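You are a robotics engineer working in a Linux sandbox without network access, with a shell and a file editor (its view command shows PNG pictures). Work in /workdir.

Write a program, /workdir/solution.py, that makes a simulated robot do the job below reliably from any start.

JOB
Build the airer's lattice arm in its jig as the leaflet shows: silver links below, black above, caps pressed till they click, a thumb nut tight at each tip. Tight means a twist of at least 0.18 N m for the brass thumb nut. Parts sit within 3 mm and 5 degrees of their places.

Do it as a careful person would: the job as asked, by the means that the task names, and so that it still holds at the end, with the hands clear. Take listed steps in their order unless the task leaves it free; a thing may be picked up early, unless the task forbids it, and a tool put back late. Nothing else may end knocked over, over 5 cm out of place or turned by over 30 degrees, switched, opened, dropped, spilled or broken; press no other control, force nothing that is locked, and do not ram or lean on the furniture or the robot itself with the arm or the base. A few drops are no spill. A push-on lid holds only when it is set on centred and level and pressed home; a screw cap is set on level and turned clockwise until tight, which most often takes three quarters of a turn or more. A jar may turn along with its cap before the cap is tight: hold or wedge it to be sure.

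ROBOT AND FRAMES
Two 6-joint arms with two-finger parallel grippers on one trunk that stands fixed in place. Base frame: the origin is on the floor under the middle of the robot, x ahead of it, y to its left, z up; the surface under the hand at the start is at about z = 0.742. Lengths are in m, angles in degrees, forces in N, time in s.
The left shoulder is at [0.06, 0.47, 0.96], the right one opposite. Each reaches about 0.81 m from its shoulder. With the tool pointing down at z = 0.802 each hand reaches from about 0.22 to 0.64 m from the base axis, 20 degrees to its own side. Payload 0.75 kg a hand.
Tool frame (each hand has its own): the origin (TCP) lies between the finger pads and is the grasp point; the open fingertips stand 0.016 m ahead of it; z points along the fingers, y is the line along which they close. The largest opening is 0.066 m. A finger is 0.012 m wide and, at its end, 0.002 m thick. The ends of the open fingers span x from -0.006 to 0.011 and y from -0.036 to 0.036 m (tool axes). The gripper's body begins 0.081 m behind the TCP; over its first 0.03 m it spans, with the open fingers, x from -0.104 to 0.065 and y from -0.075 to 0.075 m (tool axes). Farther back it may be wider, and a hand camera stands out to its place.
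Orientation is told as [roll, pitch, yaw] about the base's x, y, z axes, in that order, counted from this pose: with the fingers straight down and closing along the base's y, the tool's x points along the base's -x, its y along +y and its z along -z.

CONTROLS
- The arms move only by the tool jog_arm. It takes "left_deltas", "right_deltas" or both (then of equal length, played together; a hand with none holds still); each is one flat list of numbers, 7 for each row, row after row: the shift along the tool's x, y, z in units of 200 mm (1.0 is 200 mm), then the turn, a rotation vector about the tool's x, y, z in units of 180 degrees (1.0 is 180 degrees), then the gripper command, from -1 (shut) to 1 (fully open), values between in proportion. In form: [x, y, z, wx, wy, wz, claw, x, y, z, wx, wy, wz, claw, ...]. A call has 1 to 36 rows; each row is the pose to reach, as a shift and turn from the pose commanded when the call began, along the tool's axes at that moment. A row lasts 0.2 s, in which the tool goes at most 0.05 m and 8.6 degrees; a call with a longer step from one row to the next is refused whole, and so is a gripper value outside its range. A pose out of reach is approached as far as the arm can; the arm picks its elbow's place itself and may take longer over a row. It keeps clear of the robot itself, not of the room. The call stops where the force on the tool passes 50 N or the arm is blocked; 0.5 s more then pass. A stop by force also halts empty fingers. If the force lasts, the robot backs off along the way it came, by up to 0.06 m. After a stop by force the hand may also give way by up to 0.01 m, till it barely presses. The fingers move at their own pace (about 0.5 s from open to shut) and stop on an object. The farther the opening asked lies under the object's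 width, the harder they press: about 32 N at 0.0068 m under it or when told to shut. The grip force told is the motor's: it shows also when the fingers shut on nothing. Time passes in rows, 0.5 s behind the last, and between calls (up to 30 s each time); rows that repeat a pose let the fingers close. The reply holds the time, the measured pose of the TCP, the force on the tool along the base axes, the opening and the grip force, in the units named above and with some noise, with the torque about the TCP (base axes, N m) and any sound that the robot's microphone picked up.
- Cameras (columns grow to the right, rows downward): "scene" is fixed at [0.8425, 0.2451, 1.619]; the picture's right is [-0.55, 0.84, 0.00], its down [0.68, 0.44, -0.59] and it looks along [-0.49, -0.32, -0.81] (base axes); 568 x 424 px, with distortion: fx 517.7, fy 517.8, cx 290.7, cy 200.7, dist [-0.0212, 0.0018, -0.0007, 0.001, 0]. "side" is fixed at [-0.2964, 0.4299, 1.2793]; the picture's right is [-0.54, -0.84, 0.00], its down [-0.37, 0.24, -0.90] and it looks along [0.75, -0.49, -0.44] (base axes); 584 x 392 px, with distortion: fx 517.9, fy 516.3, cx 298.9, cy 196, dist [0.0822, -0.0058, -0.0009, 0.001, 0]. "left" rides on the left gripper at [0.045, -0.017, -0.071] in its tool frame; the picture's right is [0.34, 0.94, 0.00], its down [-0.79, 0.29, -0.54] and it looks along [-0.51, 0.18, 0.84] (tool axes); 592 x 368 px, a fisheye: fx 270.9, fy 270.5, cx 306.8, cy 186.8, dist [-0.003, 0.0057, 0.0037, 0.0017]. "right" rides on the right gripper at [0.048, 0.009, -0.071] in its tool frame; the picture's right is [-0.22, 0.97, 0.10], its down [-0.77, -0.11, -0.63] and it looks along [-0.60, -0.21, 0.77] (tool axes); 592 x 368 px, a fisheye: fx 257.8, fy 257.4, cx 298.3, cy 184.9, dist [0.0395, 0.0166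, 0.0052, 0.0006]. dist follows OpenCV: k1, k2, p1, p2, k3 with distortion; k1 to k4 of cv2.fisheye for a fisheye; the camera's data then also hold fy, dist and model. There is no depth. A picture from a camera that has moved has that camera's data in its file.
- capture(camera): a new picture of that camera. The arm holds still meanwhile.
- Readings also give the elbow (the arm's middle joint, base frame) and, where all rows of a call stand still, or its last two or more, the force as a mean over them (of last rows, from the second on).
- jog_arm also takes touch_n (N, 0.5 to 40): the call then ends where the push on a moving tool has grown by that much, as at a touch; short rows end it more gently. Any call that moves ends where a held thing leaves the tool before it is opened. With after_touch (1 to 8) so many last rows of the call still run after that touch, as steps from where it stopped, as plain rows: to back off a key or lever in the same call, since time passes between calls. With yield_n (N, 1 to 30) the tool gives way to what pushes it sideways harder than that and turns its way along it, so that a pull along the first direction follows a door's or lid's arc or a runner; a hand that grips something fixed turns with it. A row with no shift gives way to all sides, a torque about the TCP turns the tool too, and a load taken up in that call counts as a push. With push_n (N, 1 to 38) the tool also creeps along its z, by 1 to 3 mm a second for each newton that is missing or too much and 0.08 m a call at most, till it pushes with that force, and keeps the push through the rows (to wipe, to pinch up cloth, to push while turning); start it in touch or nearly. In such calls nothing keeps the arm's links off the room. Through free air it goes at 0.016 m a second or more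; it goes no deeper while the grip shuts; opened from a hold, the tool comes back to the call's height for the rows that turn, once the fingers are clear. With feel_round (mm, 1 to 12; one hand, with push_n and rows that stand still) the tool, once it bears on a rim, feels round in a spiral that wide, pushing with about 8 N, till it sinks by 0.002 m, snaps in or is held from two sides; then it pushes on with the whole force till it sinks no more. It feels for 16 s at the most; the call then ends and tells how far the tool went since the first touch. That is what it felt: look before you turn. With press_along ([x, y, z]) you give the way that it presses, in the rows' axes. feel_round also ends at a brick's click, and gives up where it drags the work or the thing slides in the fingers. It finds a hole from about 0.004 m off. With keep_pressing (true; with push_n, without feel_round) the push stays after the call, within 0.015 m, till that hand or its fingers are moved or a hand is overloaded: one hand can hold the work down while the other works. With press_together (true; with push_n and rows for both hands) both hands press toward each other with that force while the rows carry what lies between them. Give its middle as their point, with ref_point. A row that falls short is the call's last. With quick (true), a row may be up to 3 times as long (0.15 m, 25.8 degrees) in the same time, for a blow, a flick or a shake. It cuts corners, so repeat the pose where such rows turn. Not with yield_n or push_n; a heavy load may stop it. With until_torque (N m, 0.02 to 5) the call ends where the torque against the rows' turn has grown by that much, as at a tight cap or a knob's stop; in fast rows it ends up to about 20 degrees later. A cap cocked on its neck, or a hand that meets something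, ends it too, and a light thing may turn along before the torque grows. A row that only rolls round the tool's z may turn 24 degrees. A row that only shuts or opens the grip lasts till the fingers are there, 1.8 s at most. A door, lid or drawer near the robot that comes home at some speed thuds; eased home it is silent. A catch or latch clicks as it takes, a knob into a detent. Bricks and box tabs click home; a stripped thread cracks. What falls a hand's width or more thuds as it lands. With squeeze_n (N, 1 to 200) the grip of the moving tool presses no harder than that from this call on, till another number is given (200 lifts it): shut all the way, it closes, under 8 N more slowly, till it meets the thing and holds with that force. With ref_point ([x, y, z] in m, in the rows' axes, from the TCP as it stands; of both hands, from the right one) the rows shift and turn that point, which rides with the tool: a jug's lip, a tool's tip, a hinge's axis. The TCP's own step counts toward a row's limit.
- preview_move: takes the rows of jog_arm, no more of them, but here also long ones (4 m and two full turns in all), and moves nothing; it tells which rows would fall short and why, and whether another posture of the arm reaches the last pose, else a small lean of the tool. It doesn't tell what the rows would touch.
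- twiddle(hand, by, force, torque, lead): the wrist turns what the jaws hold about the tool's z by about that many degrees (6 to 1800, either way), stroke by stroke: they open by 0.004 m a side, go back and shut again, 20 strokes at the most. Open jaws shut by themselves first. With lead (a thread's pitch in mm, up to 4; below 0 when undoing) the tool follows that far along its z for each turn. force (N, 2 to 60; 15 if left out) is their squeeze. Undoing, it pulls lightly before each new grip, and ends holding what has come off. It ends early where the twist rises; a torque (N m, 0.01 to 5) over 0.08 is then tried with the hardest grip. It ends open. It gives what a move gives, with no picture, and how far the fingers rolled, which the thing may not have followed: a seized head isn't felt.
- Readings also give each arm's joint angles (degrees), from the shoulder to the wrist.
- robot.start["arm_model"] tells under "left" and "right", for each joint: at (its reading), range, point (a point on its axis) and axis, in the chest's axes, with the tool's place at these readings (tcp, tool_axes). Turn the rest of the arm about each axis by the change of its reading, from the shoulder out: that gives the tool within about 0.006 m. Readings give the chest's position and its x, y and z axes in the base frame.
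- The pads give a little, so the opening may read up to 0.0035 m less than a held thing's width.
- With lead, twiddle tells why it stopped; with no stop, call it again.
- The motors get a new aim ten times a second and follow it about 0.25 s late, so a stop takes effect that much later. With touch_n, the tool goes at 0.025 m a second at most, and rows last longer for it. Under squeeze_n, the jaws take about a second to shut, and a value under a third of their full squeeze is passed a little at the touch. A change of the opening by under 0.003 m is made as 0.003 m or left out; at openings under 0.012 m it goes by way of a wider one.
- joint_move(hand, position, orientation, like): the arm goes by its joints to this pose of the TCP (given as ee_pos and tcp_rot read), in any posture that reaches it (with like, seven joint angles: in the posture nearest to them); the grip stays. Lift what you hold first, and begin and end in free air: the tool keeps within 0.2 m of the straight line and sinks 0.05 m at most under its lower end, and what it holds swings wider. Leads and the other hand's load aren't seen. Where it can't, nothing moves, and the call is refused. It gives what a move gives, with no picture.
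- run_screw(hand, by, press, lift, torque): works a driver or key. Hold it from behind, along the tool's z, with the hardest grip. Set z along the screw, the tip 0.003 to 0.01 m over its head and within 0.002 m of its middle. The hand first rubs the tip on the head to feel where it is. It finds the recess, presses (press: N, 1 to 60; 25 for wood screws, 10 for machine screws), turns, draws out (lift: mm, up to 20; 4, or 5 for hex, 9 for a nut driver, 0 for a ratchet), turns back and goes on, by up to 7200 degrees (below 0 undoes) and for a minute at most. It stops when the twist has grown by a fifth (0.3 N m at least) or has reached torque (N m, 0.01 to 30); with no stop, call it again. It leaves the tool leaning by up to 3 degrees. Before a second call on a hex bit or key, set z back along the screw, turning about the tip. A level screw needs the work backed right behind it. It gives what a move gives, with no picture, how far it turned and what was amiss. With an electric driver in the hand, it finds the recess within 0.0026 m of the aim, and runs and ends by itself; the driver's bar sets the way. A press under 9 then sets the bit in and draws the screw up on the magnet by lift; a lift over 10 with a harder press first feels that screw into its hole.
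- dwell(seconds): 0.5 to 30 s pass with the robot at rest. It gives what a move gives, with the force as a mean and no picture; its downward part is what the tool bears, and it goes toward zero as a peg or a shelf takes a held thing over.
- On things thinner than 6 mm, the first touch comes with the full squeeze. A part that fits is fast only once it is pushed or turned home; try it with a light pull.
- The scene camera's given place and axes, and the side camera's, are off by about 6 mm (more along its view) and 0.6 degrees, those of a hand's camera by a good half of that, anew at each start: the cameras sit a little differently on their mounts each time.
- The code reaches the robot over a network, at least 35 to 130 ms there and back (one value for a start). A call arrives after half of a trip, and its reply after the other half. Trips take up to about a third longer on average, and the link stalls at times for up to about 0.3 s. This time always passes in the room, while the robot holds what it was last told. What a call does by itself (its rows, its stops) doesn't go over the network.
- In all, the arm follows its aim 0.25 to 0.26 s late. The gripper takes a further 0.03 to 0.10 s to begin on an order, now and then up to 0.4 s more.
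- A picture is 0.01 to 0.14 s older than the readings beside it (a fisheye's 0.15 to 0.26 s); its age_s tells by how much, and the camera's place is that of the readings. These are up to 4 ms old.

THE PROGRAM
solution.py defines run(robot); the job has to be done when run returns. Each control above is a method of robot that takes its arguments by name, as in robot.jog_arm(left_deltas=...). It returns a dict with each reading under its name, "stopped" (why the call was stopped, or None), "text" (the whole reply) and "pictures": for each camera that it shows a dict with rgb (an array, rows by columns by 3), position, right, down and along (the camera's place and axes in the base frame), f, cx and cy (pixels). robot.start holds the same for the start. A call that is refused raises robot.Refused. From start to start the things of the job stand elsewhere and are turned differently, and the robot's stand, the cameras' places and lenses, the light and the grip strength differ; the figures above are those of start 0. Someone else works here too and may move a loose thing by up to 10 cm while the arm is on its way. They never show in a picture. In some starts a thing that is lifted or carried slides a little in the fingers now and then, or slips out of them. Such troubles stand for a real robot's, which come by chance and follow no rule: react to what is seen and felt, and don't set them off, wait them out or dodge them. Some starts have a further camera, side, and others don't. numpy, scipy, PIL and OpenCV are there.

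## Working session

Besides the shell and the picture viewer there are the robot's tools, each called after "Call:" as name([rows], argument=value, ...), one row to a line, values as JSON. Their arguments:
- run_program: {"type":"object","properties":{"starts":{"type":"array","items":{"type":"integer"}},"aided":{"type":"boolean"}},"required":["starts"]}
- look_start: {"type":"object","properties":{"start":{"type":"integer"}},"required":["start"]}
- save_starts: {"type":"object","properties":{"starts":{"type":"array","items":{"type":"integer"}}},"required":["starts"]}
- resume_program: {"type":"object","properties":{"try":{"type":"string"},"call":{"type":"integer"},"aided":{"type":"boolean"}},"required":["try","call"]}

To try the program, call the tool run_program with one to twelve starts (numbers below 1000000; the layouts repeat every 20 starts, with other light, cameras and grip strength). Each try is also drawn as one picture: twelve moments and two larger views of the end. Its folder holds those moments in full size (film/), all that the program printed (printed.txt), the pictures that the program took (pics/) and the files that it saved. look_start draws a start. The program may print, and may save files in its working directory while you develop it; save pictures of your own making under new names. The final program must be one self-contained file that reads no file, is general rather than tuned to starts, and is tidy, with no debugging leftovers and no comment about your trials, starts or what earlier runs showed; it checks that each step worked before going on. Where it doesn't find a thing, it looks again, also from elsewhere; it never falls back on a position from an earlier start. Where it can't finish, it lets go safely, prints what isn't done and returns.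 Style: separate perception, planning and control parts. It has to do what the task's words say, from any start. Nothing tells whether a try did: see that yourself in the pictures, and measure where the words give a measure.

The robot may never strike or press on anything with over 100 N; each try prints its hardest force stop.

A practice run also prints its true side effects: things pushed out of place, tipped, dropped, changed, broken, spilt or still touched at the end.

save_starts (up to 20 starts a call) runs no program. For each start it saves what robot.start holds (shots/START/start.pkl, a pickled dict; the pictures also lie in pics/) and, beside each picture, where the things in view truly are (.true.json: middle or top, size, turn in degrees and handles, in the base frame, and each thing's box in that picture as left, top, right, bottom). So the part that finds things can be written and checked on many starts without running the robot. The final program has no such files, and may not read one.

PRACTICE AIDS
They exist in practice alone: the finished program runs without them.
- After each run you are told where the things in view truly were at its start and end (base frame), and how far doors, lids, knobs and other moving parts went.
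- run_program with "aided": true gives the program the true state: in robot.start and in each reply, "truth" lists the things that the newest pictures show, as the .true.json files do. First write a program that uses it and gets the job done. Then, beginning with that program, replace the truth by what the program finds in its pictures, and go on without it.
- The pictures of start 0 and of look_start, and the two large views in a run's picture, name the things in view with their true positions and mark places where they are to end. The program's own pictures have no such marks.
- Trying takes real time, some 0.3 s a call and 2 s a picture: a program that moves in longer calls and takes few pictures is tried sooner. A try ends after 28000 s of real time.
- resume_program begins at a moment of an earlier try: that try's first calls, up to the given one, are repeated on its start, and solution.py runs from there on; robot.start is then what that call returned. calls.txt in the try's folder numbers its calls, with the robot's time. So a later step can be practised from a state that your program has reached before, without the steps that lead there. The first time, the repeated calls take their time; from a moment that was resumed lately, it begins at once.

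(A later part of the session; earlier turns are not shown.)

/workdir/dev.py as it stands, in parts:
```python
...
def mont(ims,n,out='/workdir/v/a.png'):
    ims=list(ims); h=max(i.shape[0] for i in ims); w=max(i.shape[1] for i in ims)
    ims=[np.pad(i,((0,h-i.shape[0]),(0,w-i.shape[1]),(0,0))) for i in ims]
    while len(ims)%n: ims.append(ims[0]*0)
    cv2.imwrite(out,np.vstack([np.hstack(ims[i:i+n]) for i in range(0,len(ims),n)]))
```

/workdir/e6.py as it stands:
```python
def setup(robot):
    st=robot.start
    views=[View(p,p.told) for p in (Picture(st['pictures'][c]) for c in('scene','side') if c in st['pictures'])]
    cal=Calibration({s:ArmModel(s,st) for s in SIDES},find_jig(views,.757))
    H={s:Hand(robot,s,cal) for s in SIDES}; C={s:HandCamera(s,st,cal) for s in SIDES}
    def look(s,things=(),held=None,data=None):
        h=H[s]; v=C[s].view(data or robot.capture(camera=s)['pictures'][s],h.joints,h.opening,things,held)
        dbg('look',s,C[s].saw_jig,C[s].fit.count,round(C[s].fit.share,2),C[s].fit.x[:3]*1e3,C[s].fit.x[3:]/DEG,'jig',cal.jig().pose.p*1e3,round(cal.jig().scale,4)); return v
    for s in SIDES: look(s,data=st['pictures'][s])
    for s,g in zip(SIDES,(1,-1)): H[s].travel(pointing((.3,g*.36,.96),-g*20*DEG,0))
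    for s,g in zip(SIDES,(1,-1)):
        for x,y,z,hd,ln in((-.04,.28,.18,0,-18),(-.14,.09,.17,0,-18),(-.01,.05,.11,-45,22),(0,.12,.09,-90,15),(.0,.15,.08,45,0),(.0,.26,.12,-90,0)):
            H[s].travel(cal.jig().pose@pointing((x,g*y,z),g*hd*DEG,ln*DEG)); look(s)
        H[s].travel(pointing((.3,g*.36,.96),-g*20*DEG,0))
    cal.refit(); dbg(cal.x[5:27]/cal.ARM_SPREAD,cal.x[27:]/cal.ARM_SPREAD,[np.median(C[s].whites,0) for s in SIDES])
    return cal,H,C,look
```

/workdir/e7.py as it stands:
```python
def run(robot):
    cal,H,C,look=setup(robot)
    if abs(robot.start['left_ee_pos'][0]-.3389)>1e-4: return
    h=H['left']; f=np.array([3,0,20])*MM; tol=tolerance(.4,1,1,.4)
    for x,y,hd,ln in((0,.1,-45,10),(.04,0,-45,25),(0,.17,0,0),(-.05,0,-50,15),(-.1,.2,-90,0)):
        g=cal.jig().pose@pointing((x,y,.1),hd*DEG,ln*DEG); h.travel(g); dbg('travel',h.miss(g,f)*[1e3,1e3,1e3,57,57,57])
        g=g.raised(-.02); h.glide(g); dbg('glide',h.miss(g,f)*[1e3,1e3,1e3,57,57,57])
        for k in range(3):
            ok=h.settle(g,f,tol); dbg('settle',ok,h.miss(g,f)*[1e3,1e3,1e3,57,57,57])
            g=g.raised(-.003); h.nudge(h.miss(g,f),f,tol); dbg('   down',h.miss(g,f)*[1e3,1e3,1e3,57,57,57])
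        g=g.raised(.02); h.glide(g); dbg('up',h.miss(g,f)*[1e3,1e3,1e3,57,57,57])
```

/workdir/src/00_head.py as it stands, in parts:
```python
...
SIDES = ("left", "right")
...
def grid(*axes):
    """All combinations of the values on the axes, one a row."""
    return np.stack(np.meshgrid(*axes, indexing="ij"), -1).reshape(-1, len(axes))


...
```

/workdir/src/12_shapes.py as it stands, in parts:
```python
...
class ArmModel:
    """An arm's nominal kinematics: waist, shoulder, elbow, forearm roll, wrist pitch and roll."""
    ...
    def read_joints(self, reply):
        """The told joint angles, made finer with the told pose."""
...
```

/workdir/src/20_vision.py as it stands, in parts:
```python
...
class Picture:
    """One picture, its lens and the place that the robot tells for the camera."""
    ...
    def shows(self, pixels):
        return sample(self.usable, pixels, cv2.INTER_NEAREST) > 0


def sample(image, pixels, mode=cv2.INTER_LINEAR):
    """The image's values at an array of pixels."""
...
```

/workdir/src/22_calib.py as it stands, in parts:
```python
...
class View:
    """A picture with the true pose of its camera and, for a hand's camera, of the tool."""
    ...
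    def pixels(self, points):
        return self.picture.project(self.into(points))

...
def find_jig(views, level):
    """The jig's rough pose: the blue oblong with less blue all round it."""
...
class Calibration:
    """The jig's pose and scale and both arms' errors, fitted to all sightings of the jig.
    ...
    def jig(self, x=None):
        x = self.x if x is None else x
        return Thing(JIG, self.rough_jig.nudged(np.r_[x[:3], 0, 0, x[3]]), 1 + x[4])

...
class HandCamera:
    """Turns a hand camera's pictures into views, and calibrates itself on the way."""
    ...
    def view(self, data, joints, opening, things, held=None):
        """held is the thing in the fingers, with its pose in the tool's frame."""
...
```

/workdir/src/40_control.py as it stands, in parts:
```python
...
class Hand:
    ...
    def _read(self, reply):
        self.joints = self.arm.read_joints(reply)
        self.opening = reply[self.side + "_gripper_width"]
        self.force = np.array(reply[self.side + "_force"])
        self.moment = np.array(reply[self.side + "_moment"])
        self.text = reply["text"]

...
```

Call:
run_program(starts=[1,2,3,4,5,11,12,13,15,35], aided=true)

```text
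start 1: the program ran to its end; ended at 83 s after 30 calls; force stops 0; side effects: none; picture: runs/009_start1/film.png
truly, at the start (base frame, m): long silver link middle [0.532, 0.322, 0.78], turned 112.0 degrees; long silver link middle [0.472, 0.326, 0.78], turned 109.0 degrees; short silver link middle [0.403, 0.317, 0.781], turned -90.0 degrees; short silver link middle [0.372, 0.309, 0.781], turned 94.0 degrees; long black link middle [0.554, -0.282, 0.775], turned -99.0 degrees; long black link middle [0.512, -0.288, 0.775], turned -103.0 degrees; short black link middle [0.462, -0.286, 0.775], turned -91.0 degrees; short black link middle [0.415, -0.288, 0.775], turned 119.0 degrees; red pivot cap middle [0.326, 0.091, 0.754], turned 100.0 degrees; red pivot cap middle [0.374, 0.059, 0.765], turned 123.0 degrees; red pivot cap middle [0.368, -0.047, 0.765], turned -152.0 degrees; red pivot cap middle [0.361, -0.086, 0.765], turned -93.0 degrees; red pivot cap middle [0.409, 0.129, 0.765], turned -113.0 degrees; red pivot cap middle [0.377, 0.024, 0.765], turned -8.0 degrees; brass thumb nut middle [0.356, 0.228, 0.765], turned 35.0 degrees; red pivot cap middle [0.414, -0.021, 0.765], turned 94.0 degrees
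truly, at the end (base frame, m): long silver link middle [0.532, 0.322, 0.78], turned 112.0 degrees; long silver link middle [0.472, 0.326, 0.78], turned 109.0 degrees; short silver link middle [0.403, 0.317, 0.781], turned -90.0 degrees; short silver link middle [0.372, 0.309, 0.781], turned 94.0 degrees; long black link middle [0.554, -0.282, 0.775], turned -99.0 degrees; long black link middle [0.512, -0.288, 0.775], turned -103.0 degrees; short black link middle [0.462, -0.286, 0.775], turned -91.0 degrees; short black link middle [0.415, -0.288, 0.775], turned 119.0 degrees; red pivot cap middle [0.326, 0.091, 0.754], turned 100.0 degrees; red pivot cap middle [0.374, 0.059, 0.765], turned 123.0 degrees; red pivot cap middle [0.368, -0.047, 0.765], turned -152.0 degrees; red pivot cap middle [0.361, -0.086, 0.765], turned -93.0 degrees; red pivot cap middle [0.409, 0.129, 0.765], turned -113.0 degrees; red pivot cap middle [0.377, 0.024, 0.765], turned -8.0 degrees; brass thumb nut middle [0.356, 0.228, 0.765], turned 35.0 degrees; red pivot cap middle [0.414, -0.021, 0.765], turned 94.0 degrees

start 2: the program ran to its end; ended at 82 s after 30 calls; force stops 0; side effects: none; picture: runs/009_start2/film.png
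truly, at the start (base frame, m): long silver link middle [0.468, 0.298, 0.781], turned 96.0 degrees; long silver link middle [0.418, 0.304, 0.781], turned 102.0 degrees; short silver link middle [0.377, 0.279, 0.782], turned -87.0 degrees; short silver link middle [0.328, 0.292, 0.782], turned -81.0 degrees; long black link middle [0.531, -0.292, 0.776], turned 97.0 degrees; long black link middle [0.482, -0.3, 0.776], turned -79.0 degrees; short black link middle [0.442, -0.3, 0.776], turned -73.0 degrees; short black link middle [0.386, -0.313, 0.776], turned -72.0 degrees; red pivot cap middle [0.281, 0.11, 0.754], turned 18.0 degrees; red pivot cap middle [0.327, -0.014, 0.766], turned 125.0 degrees; red pivot cap middle [0.304, -0.075, 0.754], turned -56.0 degrees; red pivot cap middle [0.312, -0.146, 0.754], turned -21.0 degrees; red pivot cap middle [0.331, 0.072, 0.766], turned 74.0 degrees; red pivot cap middle [0.351, -0.001, 0.766], turned 75.0 degrees; brass thumb nut middle [0.3, 0.191, 0.766], turned -30.0 degrees; red pivot cap middle [0.345, -0.036, 0.766], turned -73.0 degrees
truly, at the end (base frame, m): long silver link middle [0.468, 0.298, 0.781], turned 96.0 degrees; long silver link middle [0.418, 0.304, 0.781], turned 102.0 degrees; short silver link middle [0.377, 0.279, 0.782], turned -87.0 degrees; short silver link middle [0.328, 0.292, 0.782], turned -81.0 degrees; long black link middle [0.531, -0.292, 0.776], turned 97.0 degrees; long black link middle [0.482, -0.3, 0.776], turned -79.0 degrees; short black link middle [0.442, -0.3, 0.776], turned -73.0 degrees; short black link middle [0.386, -0.313, 0.776], turned -72.0 degrees; red pivot cap middle [0.281, 0.11, 0.754], turned 18.0 degrees; red pivot cap middle [0.327, -0.014,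 0.766], turned 125.0 degrees; red pivot cap middle [0.304, -0.075, 0.754], turned -56.0 degrees; red pivot cap middle [0.312, -0.146, 0.754], turned -21.0 degrees; red pivot cap middle [0.331, 0.072, 0.766], turned 74.0 degrees; red pivot cap middle [0.351, -0.001, 0.766], turned 75.0 degrees; brass thumb nut middle [0.3, 0.191, 0.766], turned -30.0 degrees; red pivot cap middle [0.345, -0.036, 0.766], turned -73.0 degrees

start 3: the program ran to its end; ended at 81 s after 30 calls; force stops 0; side effects: none; picture: runs/009_start3/film.png
truly, at the start (base frame, m): long silver link middle [0.525, 0.284, 0.769], turned 94.0 degrees; long silver link middle [0.479, 0.279, 0.769], turned 81.0 degrees; short silver link middle [0.434, 0.291, 0.77], turned 74.0 degrees; short silver link middle [0.366, 0.298, 0.77], turned -96.0 degrees; long black link middle [0.456, -0.334, 0.764], turned 67.0 degrees; long black link middle [0.403, -0.324, 0.764], turned 86.0 degrees; short black link middle [0.35, -0.321, 0.764], turned -76.0 degrees; short black link middle [0.309, -0.314, 0.764], turned -95.0 degrees; red pivot cap middle [0.32, 0.077, 0.755], turned -86.0 degrees; red pivot cap middle [0.296, 0.017, 0.755], turned -150.0 degrees; red pivot cap middle [0.291, -0.036, 0.755], turned 9.0 degrees; red pivot cap middle [0.261, -0.189, 0.744], turned 98.0 degrees; red pivot cap middle [0.38, 0.086, 0.755], turned 101.0 degrees; red pivot cap middle [0.351, 0.059, 0.755], turned -11.0 degrees; brass thumb nut middle [0.353, 0.128, 0.755], turned -86.0 degrees; red pivot cap middle [0.348, -0.094, 0.755], turned -150.0 degrees
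truly, at the end (base frame, m): long silver link middle [0.525, 0.284, 0.769], turned 94.0 degrees; long silver link middle [0.479, 0.279, 0.769], turned 81.0 degrees; short silver link middle [0.434, 0.291, 0.77], turned 74.0 degrees; short silver link middle [0.366, 0.298, 0.77], turned -96.0 degrees; long black link middle [0.456, -0.334, 0.764], turned 67.0 degrees; long black link middle [0.403, -0.324, 0.764], turned 86.0 degrees; short black link middle [0.35, -0.321, 0.764], turned -76.0 degrees; short black link middle [0.309, -0.314, 0.764], turned -95.0 degrees; red pivot cap middle [0.32, 0.077, 0.755], turned -86.0 degrees; red pivot cap middle [0.296, 0.017, 0.755], turned -150.0 degrees; red pivot cap middle [0.291, -0.036, 0.755], turned 9.0 degrees; red pivot cap middle [0.261, -0.189, 0.744], turned 98.0 degrees; red pivot cap middle [0.38, 0.086, 0.755], turned 101.0 degrees; red pivot cap middle [0.351, 0.059, 0.755], turned -11.0 degrees; brass thumb nut middle [0.353, 0.128, 0.755], turned -86.0 degrees; red pivot cap middle [0.348, -0.094, 0.755], turned -150.0 degrees

start 4: the program ran to its end; ended at 80 s after 30 calls; force stops 0; side effects: none; picture: runs/009_start4/film.png
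truly, at the start (base frame, m): long silver link middle [0.495, 0.276, 0.763], turned 111.0 degrees; long silver link middle [0.442, 0.289, 0.763], turned 102.0 degrees; short silver link middle [0.372, 0.281, 0.764], turned 96.0 degrees; short silver link middle [0.328, 0.273, 0.764], turned -104.0 degrees; long black link middle [0.528, -0.353, 0.758], turned -90.0 degrees; long black link middle [0.478, -0.355, 0.758], turned -92.0 degrees; short black link middle [0.43, -0.356, 0.758], turned -103.0 degrees; short black link middle [0.384, -0.359, 0.758], turned -108.0 degrees; red pivot cap middle [0.316, 0.102, 0.748], turned 18.0 degrees; red pivot cap middle [0.328, -0.033, 0.748], turned 159.0 degrees; red pivot cap middle [0.34, -0.076, 0.748], turned -8.0 degrees; red pivot cap middle [0.315, -0.181, 0.737], turned 113.0 degrees; red pivot cap middle [0.35, 0.088, 0.748], turned 104.0 degrees; red pivot cap middle [0.377, -0.035, 0.748], turned 83.0 degrees; brass thumb nut middle [0.354, 0.155, 0.748], turned -38.0 degrees; red pivot cap middle [0.371, -0.077, 0.748], turned -50.0 degrees
truly, at the end (base frame, m): long silver link middle [0.495, 0.276, 0.763], turned 111.0 degrees; long silver link middle [0.442, 0.289, 0.763], turned 102.0 degrees; short silver link middle [0.372, 0.281, 0.764], turned 96.0 degrees; short silver link middle [0.328, 0.273, 0.764], turned -104.0 degrees; long black link middle [0.528, -0.353, 0.758], turned -90.0 degrees; long black link middle [0.478, -0.355, 0.758], turned -92.0 degrees; short black link middle [0.43, -0.356, 0.758], turned -103.0 degrees; short black link middle [0.384, -0.359, 0.758], turned -108.0 degrees; red pivot cap middle [0.316, 0.102, 0.748], turned 18.0 degrees; red pivot cap middle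 [0.328, -0.033, 0.748], turned 159.0 degrees; red pivot cap middle [0.34, -0.076, 0.748], turned -8.0 degrees; red pivot cap middle [0.315, -0.181, 0.737], turned 113.0 degrees; red pivot cap middle [0.35, 0.088, 0.748], turned 104.0 degrees; red pivot cap middle [0.377, -0.035, 0.748], turned 83.0 degrees; brass thumb nut middle [0.354, 0.155, 0.748], turned -38.0 degrees; red pivot cap middle [0.371, -0.077, 0.748], turned -50.0 degrees

start 5: the program ran to its end; ended at 81 s after 30 calls; force stops 0; side effects: none; picture: runs/009_start5/film.png
truly, at the start (base frame, m): long silver link middle [0.546, 0.312, 0.778], turned -102.0 degrees; long silver link middle [0.495, 0.325, 0.778], turned -117.0 degrees; short silver link middle [0.457, 0.327, 0.779], turned 63.0 degrees; short silver link middle [0.415, 0.327, 0.779], turned -112.0 degrees; long black link middle [0.503, -0.286, 0.773], turned -95.0 degrees; long black link middle [0.456, -0.287, 0.773], turned 86.0 degrees; short black link middle [0.412, -0.284, 0.773], turned 89.0 degrees; short black link middle [0.361, -0.276, 0.773], turned 90.0 degrees; red pivot cap middle [0.361, 0.101, 0.763], turned 120.0 degrees; red pivot cap middle [0.371, 0.058, 0.763], turned 75.0 degrees; red pivot cap middle [0.387, 0.023, 0.763], turned -26.0 degrees; red pivot cap middle [0.344, -0.112, 0.763], turned -137.0 degrees; red pivot cap middle [0.421, 0.112, 0.763], turned -164.0 degrees; red pivot cap middle [0.421, 0.062, 0.763], turned -31.0 degrees; brass thumb nut middle [0.418, 0.247, 0.763], turned -160.0 degrees; red pivot cap middle [0.409, -0.018, 0.763], turned -2.0 degrees
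truly, at the end (base frame, m): long silver link middle [0.546, 0.312, 0.778], turned -102.0 degrees; long silver link middle [0.495, 0.325, 0.778], turned -117.0 degrees; short silver link middle [0.457, 0.327, 0.779], turned 63.0 degrees; short silver link middle [0.415, 0.327, 0.779], turned -112.0 degrees; long black link middle [0.503, -0.286, 0.773], turned -95.0 degrees; long black link middle [0.456, -0.287, 0.773], turned 86.0 degrees; short black link middle [0.412, -0.284, 0.773], turned 89.0 degrees; short black link middle [0.361, -0.276, 0.773], turned 90.0 degrees; red pivot cap middle [0.361, 0.101, 0.763], turned 120.0 degrees; red pivot cap middle [0.371, 0.058, 0.763], turned 75.0 degrees; red pivot cap middle [0.387, 0.023, 0.763], turned -26.0 degrees; red pivot cap middle [0.344, -0.112, 0.763], turned -137.0 degrees; red pivot cap middle [0.421, 0.112, 0.763], turned -164.0 degrees; red pivot cap middle [0.421, 0.062, 0.763], turned -31.0 degrees; brass thumb nut middle [0.418, 0.247, 0.763], turned -160.0 degrees; red pivot cap middle [0.409, -0.018, 0.763], turned -2.0 degrees

start 11: the program ran to its end; ended at 80 s after 30 calls; force stops 0; side effects: none; picture: runs/009_start11/film.png
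truly, at the start (base frame, m): long silver link middle [0.452, 0.222, 0.777], turned 87.0 degrees; long silver link middle [0.405, 0.217, 0.777], turned 89.0 degrees; short silver link middle [0.373, 0.227, 0.778], turned 88.0 degrees; short silver link middle [0.34, 0.223, 0.778], turned 84.0 degrees; long black link middle [0.448, -0.387, 0.772], turned 75.0 degrees; long black link middle [0.408, -0.383, 0.772], turned -108.0 degrees; short black link middle [0.361, -0.382, 0.772], turned -88.0 degrees; short black link middle [0.308, -0.378, 0.772], turned 98.0 degrees; red pivot cap middle [0.279, -0.009, 0.763], turned 169.0 degrees; red pivot cap middle [0.301, -0.024, 0.763], turned -132.0 degrees; red pivot cap middle [0.266, -0.108, 0.751], turned -1.0 degrees; red pivot cap middle [0.259, -0.143, 0.751], turned 83.0 degrees; red pivot cap middle [0.337, -0.001, 0.763], turned 67.0 degrees; red pivot cap middle [0.342, -0.034, 0.763], turned 8.0 degrees; brass thumb nut middle [0.271, 0.128, 0.756], turned 148.0 degrees; red pivot cap middle [0.345, -0.078, 0.763], turned 65.0 degrees
truly, at the end (base frame, m): long silver link middle [0.452, 0.222, 0.777], turned 87.0 degrees; long silver link middle [0.405, 0.217, 0.777], turned 89.0 degrees; short silver link middle [0.373, 0.227, 0.778], turned 88.0 degrees; short silver link middle [0.34, 0.223, 0.778], turned 84.0 degrees; long black link middle [0.448, -0.387, 0.772], turned 75.0 degrees; long black link middle [0.408, -0.383, 0.772], turned -108.0 degrees; short black link middle [0.361, -0.382, 0.772], turned -88.0 degrees; short black link middle [0.308, -0.378, 0.772], turned 98.0 degrees; red pivot cap middle [0.279, -0.009, 0.763], turned 169.0 degrees; red pivot cap middle [0.301, -0.024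, 0.763], turned -132.0 degrees; red pivot cap middle [0.266, -0.108, 0.751], turned -1.0 degrees; red pivot cap middle [0.259, -0.143, 0.751], turned 83.0 degrees; red pivot cap middle [0.337, -0.001, 0.763], turned 67.0 degrees; red pivot cap middle [0.342, -0.034, 0.763], turned 8.0 degrees; brass thumb nut middle [0.271, 0.128, 0.756], turned 148.0 degrees; red pivot cap middle [0.345, -0.078, 0.763], turned 65.0 degrees

start 12: the program ran to its end; ended at 80 s after 30 calls; force stops 0; side effects: none; picture: runs/009_start12/film.png
truly, at the start (base frame, m): long silver link middle [0.453, 0.332, 0.774], turned 97.0 degrees; long silver link middle [0.395, 0.327, 0.774], turned -89.0 degrees; short silver link middle [0.348, 0.322, 0.776], turned -65.0 degrees; short silver link middle [0.3, 0.317, 0.776], turned 96.0 degrees; long black link middle [0.503, -0.288, 0.769], turned -93.0 degrees; long black link middle [0.455, -0.294, 0.769], turned 100.0 degrees; short black link middle [0.414, -0.296, 0.769], turned 84.0 degrees; short black link middle [0.366, -0.299, 0.769], turned -81.0 degrees; red pivot cap middle [0.267, 0.066, 0.75], turned 94.0 degrees; red pivot cap middle [0.305, 0.068, 0.76], turned 90.0 degrees; red pivot cap middle [0.274, -0.055, 0.749], turned 74.0 degrees; red pivot cap middle [0.348, -0.114, 0.76], turned 135.0 degrees; red pivot cap middle [0.335, 0.118, 0.76], turned -163.0 degrees; red pivot cap middle [0.329, 0.045, 0.76], turned 28.0 degrees; brass thumb nut middle [0.323, 0.18, 0.76], turned -173.0 degrees; red pivot cap middle [0.34, -0.001, 0.76], turned 118.0 degrees
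truly, at the end (base frame, m): long silver link middle [0.453, 0.332, 0.774], turned 97.0 degrees; long silver link middle [0.395, 0.327, 0.774], turned -89.0 degrees; short silver link middle [0.348, 0.322, 0.776], turned -65.0 degrees; short silver link middle [0.3, 0.317, 0.776], turned 96.0 degrees; long black link middle [0.503, -0.288, 0.769], turned -93.0 degrees; long black link middle [0.455, -0.294, 0.769], turned 100.0 degrees; short black link middle [0.414, -0.296, 0.769], turned 84.0 degrees; short black link middle [0.366, -0.299, 0.769], turned -81.0 degrees; red pivot cap middle [0.267, 0.066, 0.75], turned 94.0 degrees; red pivot cap middle [0.305, 0.068, 0.76], turned 90.0 degrees; red pivot cap middle [0.274, -0.055, 0.749], turned 74.0 degrees; red pivot cap middle [0.348, -0.114, 0.76], turned 135.0 degrees; red pivot cap middle [0.335, 0.118, 0.76], turned -163.0 degrees; red pivot cap middle [0.329, 0.045, 0.76], turned 28.0 degrees; brass thumb nut middle [0.323, 0.18, 0.76], turned -173.0 degrees; red pivot cap middle [0.34, -0.001, 0.76], turned 118.0 degrees

start 13: the program ran to its end; ended at 81 s after 30 calls; force stops 0; side effects: none; picture: runs/009_start13/film.png
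truly, at the start (base frame, m): long silver link middle [0.534, 0.262, 0.773], turned 91.0 degrees; long silver link middle [0.454, 0.276, 0.773], turned -100.0 degrees; short silver link middle [0.421, 0.268, 0.774], turned 80.0 degrees; short silver link middle [0.371, 0.279, 0.774], turned 85.0 degrees; long black link middle [0.464, -0.324, 0.768], turned 75.0 degrees; long black link middle [0.416, -0.324, 0.768], turned 70.0 degrees; short black link middle [0.369, -0.316, 0.768], turned 71.0 degrees; short black link middle [0.321, -0.313, 0.768], turned 72.0 degrees; red pivot cap middle [0.333, 0.091, 0.758], turned -153.0 degrees; red pivot cap middle [0.312, -0.003, 0.758], turned -14.0 degrees; red pivot cap middle [0.314, -0.103, 0.758], turned -122.0 degrees; red pivot cap middle [0.272, -0.173, 0.747], turned -97.0 degrees; red pivot cap middle [0.379, 0.125, 0.758], turned 47.0 degrees; red pivot cap middle [0.366, -0.001, 0.758], turned -78.0 degrees; brass thumb nut middle [0.382, 0.164, 0.758], turned 148.0 degrees; red pivot cap middle [0.373, -0.047, 0.758], turned -68.0 degrees
truly, at the end (base frame, m): long silver link middle [0.534, 0.262, 0.773], turned 91.0 degrees; long silver link middle [0.454, 0.276, 0.773], turned -100.0 degrees; short silver link middle [0.421, 0.268, 0.774], turned 80.0 degrees; short silver link middle [0.371, 0.279, 0.774], turned 85.0 degrees; long black link middle [0.464, -0.324, 0.768], turned 75.0 degrees; long black link middle [0.416, -0.324, 0.768], turned 70.0 degrees; short black link middle [0.369, -0.316, 0.768], turned 71.0 degrees; short black link middle [0.321, -0.313, 0.768], turned 72.0 degrees; red pivot cap middle [0.333, 0.091, 0.758], turned -153.0 degrees; red pivot cap middle [0.312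, -0.003, 0.758], turned -14.0 degrees; red pivot cap middle [0.314, -0.103, 0.758], turned -122.0 degrees; red pivot cap middle [0.272, -0.173, 0.747], turned -97.0 degrees; red pivot cap middle [0.379, 0.125, 0.758], turned 47.0 degrees; red pivot cap middle [0.366, -0.001, 0.758], turned -78.0 degrees; brass thumb nut middle [0.382, 0.164, 0.758], turned 148.0 degrees; red pivot cap middle [0.373, -0.047, 0.758], turned -68.0 degrees

start 15: the program ran to its end; ended at 80 s after 30 calls; force stops 0; side effects: none; picture: runs/009_start15/film.png
truly, at the start (base frame, m): long silver link middle [0.49, 0.295, 0.764], turned 83.0 degrees; long silver link middle [0.451, 0.284, 0.764], turned 82.0 degrees; short silver link middle [0.4, 0.296, 0.765], turned 77.0 degrees; short silver link middle [0.334, 0.3, 0.765], turned 72.0 degrees; long black link middle [0.484, -0.307, 0.758], turned -81.0 degrees; long black link middle [0.438, -0.308, 0.758], turned 92.0 degrees; short black link middle [0.39, -0.313, 0.758], turned -75.0 degrees; short black link middle [0.343, -0.313, 0.758], turned -59.0 degrees; red pivot cap middle [0.287, 0.126, 0.738], turned -127.0 degrees; red pivot cap middle [0.292, 0.011, 0.738], turned 139.0 degrees; red pivot cap middle [0.323, -0.062, 0.75], turned 117.0 degrees; red pivot cap middle [0.27, -0.166, 0.738], turned -69.0 degrees; red pivot cap middle [0.341, 0.101, 0.75], turned -136.0 degrees; red pivot cap middle [0.358, -0.001, 0.75], turned -61.0 degrees; brass thumb nut middle [0.333, 0.214, 0.749], turned 70.0 degrees; red pivot cap middle [0.359, -0.06, 0.75], turned 84.0 degrees
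truly, at the end (base frame, m): long silver link middle [0.49, 0.295, 0.764], turned 83.0 degrees; long silver link middle [0.451, 0.284, 0.764], turned 82.0 degrees; short silver link middle [0.4, 0.296, 0.765], turned 77.0 degrees; short silver link middle [0.334, 0.3, 0.765], turned 72.0 degrees; long black link middle [0.484, -0.307, 0.758], turned -81.0 degrees; long black link middle [0.438, -0.308, 0.758], turned 92.0 degrees; short black link middle [0.39, -0.313, 0.758], turned -75.0 degrees; short black link middle [0.343, -0.313, 0.758], turned -59.0 degrees; red pivot cap middle [0.287, 0.126, 0.738], turned -127.0 degrees; red pivot cap middle [0.292, 0.011, 0.738], turned 139.0 degrees; red pivot cap middle [0.323, -0.062, 0.75], turned 117.0 degrees; red pivot cap middle [0.27, -0.166, 0.738], turned -69.0 degrees; red pivot cap middle [0.341, 0.101, 0.75], turned -136.0 degrees; red pivot cap middle [0.358, -0.001, 0.75], turned -61.0 degrees; brass thumb nut middle [0.333, 0.214, 0.749], turned 70.0 degrees; red pivot cap middle [0.359, -0.06, 0.75], turned 84.0 degrees

start 35: the program ran to its end; ended at 82 s after 30 calls; force stops 0; side effects: none; picture: runs/009_start35/film.png
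truly, at the start (base frame, m): long silver link middle [0.49, 0.295, 0.764], turned 83.0 degrees; long silver link middle [0.451, 0.284, 0.764], turned 82.0 degrees; short silver link middle [0.4, 0.296, 0.765], turned 77.0 degrees; short silver link middle [0.334, 0.3, 0.765], turned 72.0 degrees; long black link middle [0.484, -0.307, 0.758], turned -81.0 degrees; long black link middle [0.438, -0.308, 0.758], turned 92.0 degrees; short black link middle [0.39, -0.313, 0.758], turned -75.0 degrees; short black link middle [0.343, -0.313, 0.758], turned -59.0 degrees; red pivot cap middle [0.287, 0.126, 0.738], turned -127.0 degrees; red pivot cap middle [0.292, 0.011, 0.738], turned 139.0 degrees; red pivot cap middle [0.323, -0.062, 0.75], turned 117.0 degrees; red pivot cap middle [0.253, -0.154, 0.739], turned -128.0 degrees; red pivot cap middle [0.341, 0.101, 0.75], turned -136.0 degrees; red pivot cap middle [0.358, -0.001, 0.75], turned -61.0 degrees; brass thumb nut middle [0.333, 0.214, 0.749], turned 70.0 degrees; red pivot cap middle [0.359, -0.06, 0.75], turned 84.0 degrees
truly, at the end (base frame, m): long silver link middle [0.49, 0.295, 0.764], turned 83.0 degrees; long silver link middle [0.451, 0.284, 0.764], turned 82.0 degrees; short silver link middle [0.4, 0.296, 0.765], turned 77.0 degrees; short silver link middle [0.334, 0.3, 0.765], turned 72.0 degrees; long black link middle [0.484, -0.307, 0.758], turned -81.0 degrees; long black link middle [0.438, -0.308, 0.758], turned 92.0 degrees; short black link middle [0.39, -0.313, 0.758], turned -75.0 degrees; short black link middle [0.343, -0.313, 0.758], turned -59.0 degrees; red pivot cap middle [0.287, 0.126, 0.738], turned -127.0 degrees; red pivot cap middle [0.292, 0.011, 0.738],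 turned 139.0 degrees; red pivot cap middle [0.323, -0.062, 0.75], turned 117.0 degrees; red pivot cap middle [0.253, -0.154, 0.739], turned -128.0 degrees; red pivot cap middle [0.341, 0.101, 0.75], turned -136.0 degrees; red pivot cap middle [0.358, -0.001, 0.75], turned -61.0 degrees; brass thumb nut middle [0.333, 0.214, 0.749], turned 70.0 degrees; red pivot cap middle [0.359, -0.06, 0.75], turned 84.0 degrees
```

```bash
cd /workdir && for d in runs/009_*; do echo $d $(grep look $d/dev.txt | awk '{print $4=="True"?$6:"F"$6}' | tr '\n' ' ') $(grep look $d/dev.txt | tail -1 | awk '{print $NF}'); grep -v look $d/dev.txt | grep -E 'TEXT|REFUS|Trace'; done
```

```text
runs/009_start1 0.99 0.91 0.92 0.99 1.0 0.99 0.99 0.96 0.97 1.0 1.0 0.99 1.0 0.95 1.0123
runs/009_start11 0.98 0.99 0.98 0.98 1.0 0.98 1.0 0.91 0.95 1.0 1.0 0.99 1.0 0.96 0.9439
runs/009_start12 0.99 1.0 0.94 0.98 1.0 1.0 1.0 0.98 0.92 0.99 1.0 0.99 1.0 0.96 1.0852
runs/009_start13 0.99 0.98 0.93 0.99 1.0 0.99 1.0 0.93 0.96 0.99 1.0 0.99 1.0 0.98 1.015
runs/009_start15 0.98 0.96 0.98 1.0 1.0 0.98 0.98 0.93 0.85 0.99 1.0 0.99 1.0 0.97 1.0856
runs/009_start2 0.99 0.95 0.88 0.99 1.0 0.99 1.0 0.94 0.96 0.99 1.0 1.0 1.0 0.97 1.0396
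runs/009_start3 0.96 0.95 0.98 0.99 0.99 0.98 1.0 0.95 0.96 1.0 1.0 0.99 1.0 0.98 0.9638
runs/009_start35 0.99 0.98 0.97 1.0 1.0 0.99 0.99 0.93 0.91 0.98 1.0 1.0 0.99 0.96 1.0857
runs/009_start4 0.98 0.98 0.97 0.99 1.0 0.99 1.0 0.98 0.95 1.0 1.0 0.99 0.99 0.97 1.0066
runs/009_start5 0.92 0.94 0.99 0.99 1.0 0.99 1.0 0.95 0.95 0.97 1.0 0.99 1.0 0.97 0.9714
```

```bash
cd /workdir && cat >> dev.py <<'E'
def load(run): return pickle.load(open(f'/workdir/runs/{run}/log.pkl','rb'))
def replay_views(run,upto=None):
    """calibration and views (dict call index -> view) of a logged run"""
    L=load(run); st=L[0][2]
    fixed=[View(p,p.told) for p in (Picture(st['pictures'][c]) for c in('scene','side') if c in st['pictures'])]
    cal=Calibration({s:ArmModel(s,st) for s in SIDES},find_jig(fixed,.757))
    C={s:HandCamera(s,st,cal) for s in SIDES}; items=[(s,s,st['pictures'][s],st) for s in SIDES]; last=st
    for i,(n,k,r) in enumerate(L[:upto]):
        if n=='capture':
            if k['camera'] in SIDES: items.append((i,k['camera'],r['pictures'][k['camera']],last))
        elif 'left_ee_pos' in r: last=r
    V={}
    for rep in range(2):
        for i,s,d,r in (items[:14] if rep==0 else items):
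            V[i]=C[s].view(d,cal.arms[s].read_joints(r),r[s+'_gripper_width'],()); V[i].side=s; V[i].saw=C[s].saw_jig
    return cal,V,L
def ortho(view,frame,x0,x1,y0,y1,z,cell=.001):
    xs=np.arange(x1,x0,-cell); ys=np.arange(y1,y0,-cell); P=frame(grid(xs,ys,[z]).reshape(len(xs),len(ys),3))
    px=view.pixels(P); im=sample(view.picture.rgb,px)*view.picture.shows(px)[...,None]
    return (255*(np.clip(im[:,:,::-1],0,255)/255.)**.7).astype(np.uint8).copy()
E
cat > t8.py <<'E'
from dev import *
D={}
for i in (1,2,3,4,5,11,12,13,15,35):
    cal,V,L=replay_views(f'009_start{i}'); D[i]=(cal.jig().pose,cal.jig().scale,list(V.values()))
pickle.dump(D,open('survey.pkl','wb'))
E
time python t8.py; ls -la survey.pkl; cat > t9.py <<'E'
from dev import *
D=pickle.load(open('survey.pkl','rb')); ims=[]
for i in (1,11,12,35):
    J,s,V=D[i]
    a=ortho(V[2],J,-.22,.14,.18,.42,.010*s,.0008); b=ortho(V[8],J,-.22,.14,-.42,-.18,.010*s,.0008)
    c=ortho(V[3],J,-.26,.10,-.25,.25,0,.0008); d=ortho(V[9],J,-.26,.10,-.25,.25,0,.0008)
    ims.append(np.hstack([a,c,d,b]))
mont(ims,1)
E
python t9.py
```

```text
-rw-r--r-- 1 agent agent 396639757 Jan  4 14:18 survey.pkl
real	0m44.268s
user	0m43.684s
sys	0m1.488s
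```

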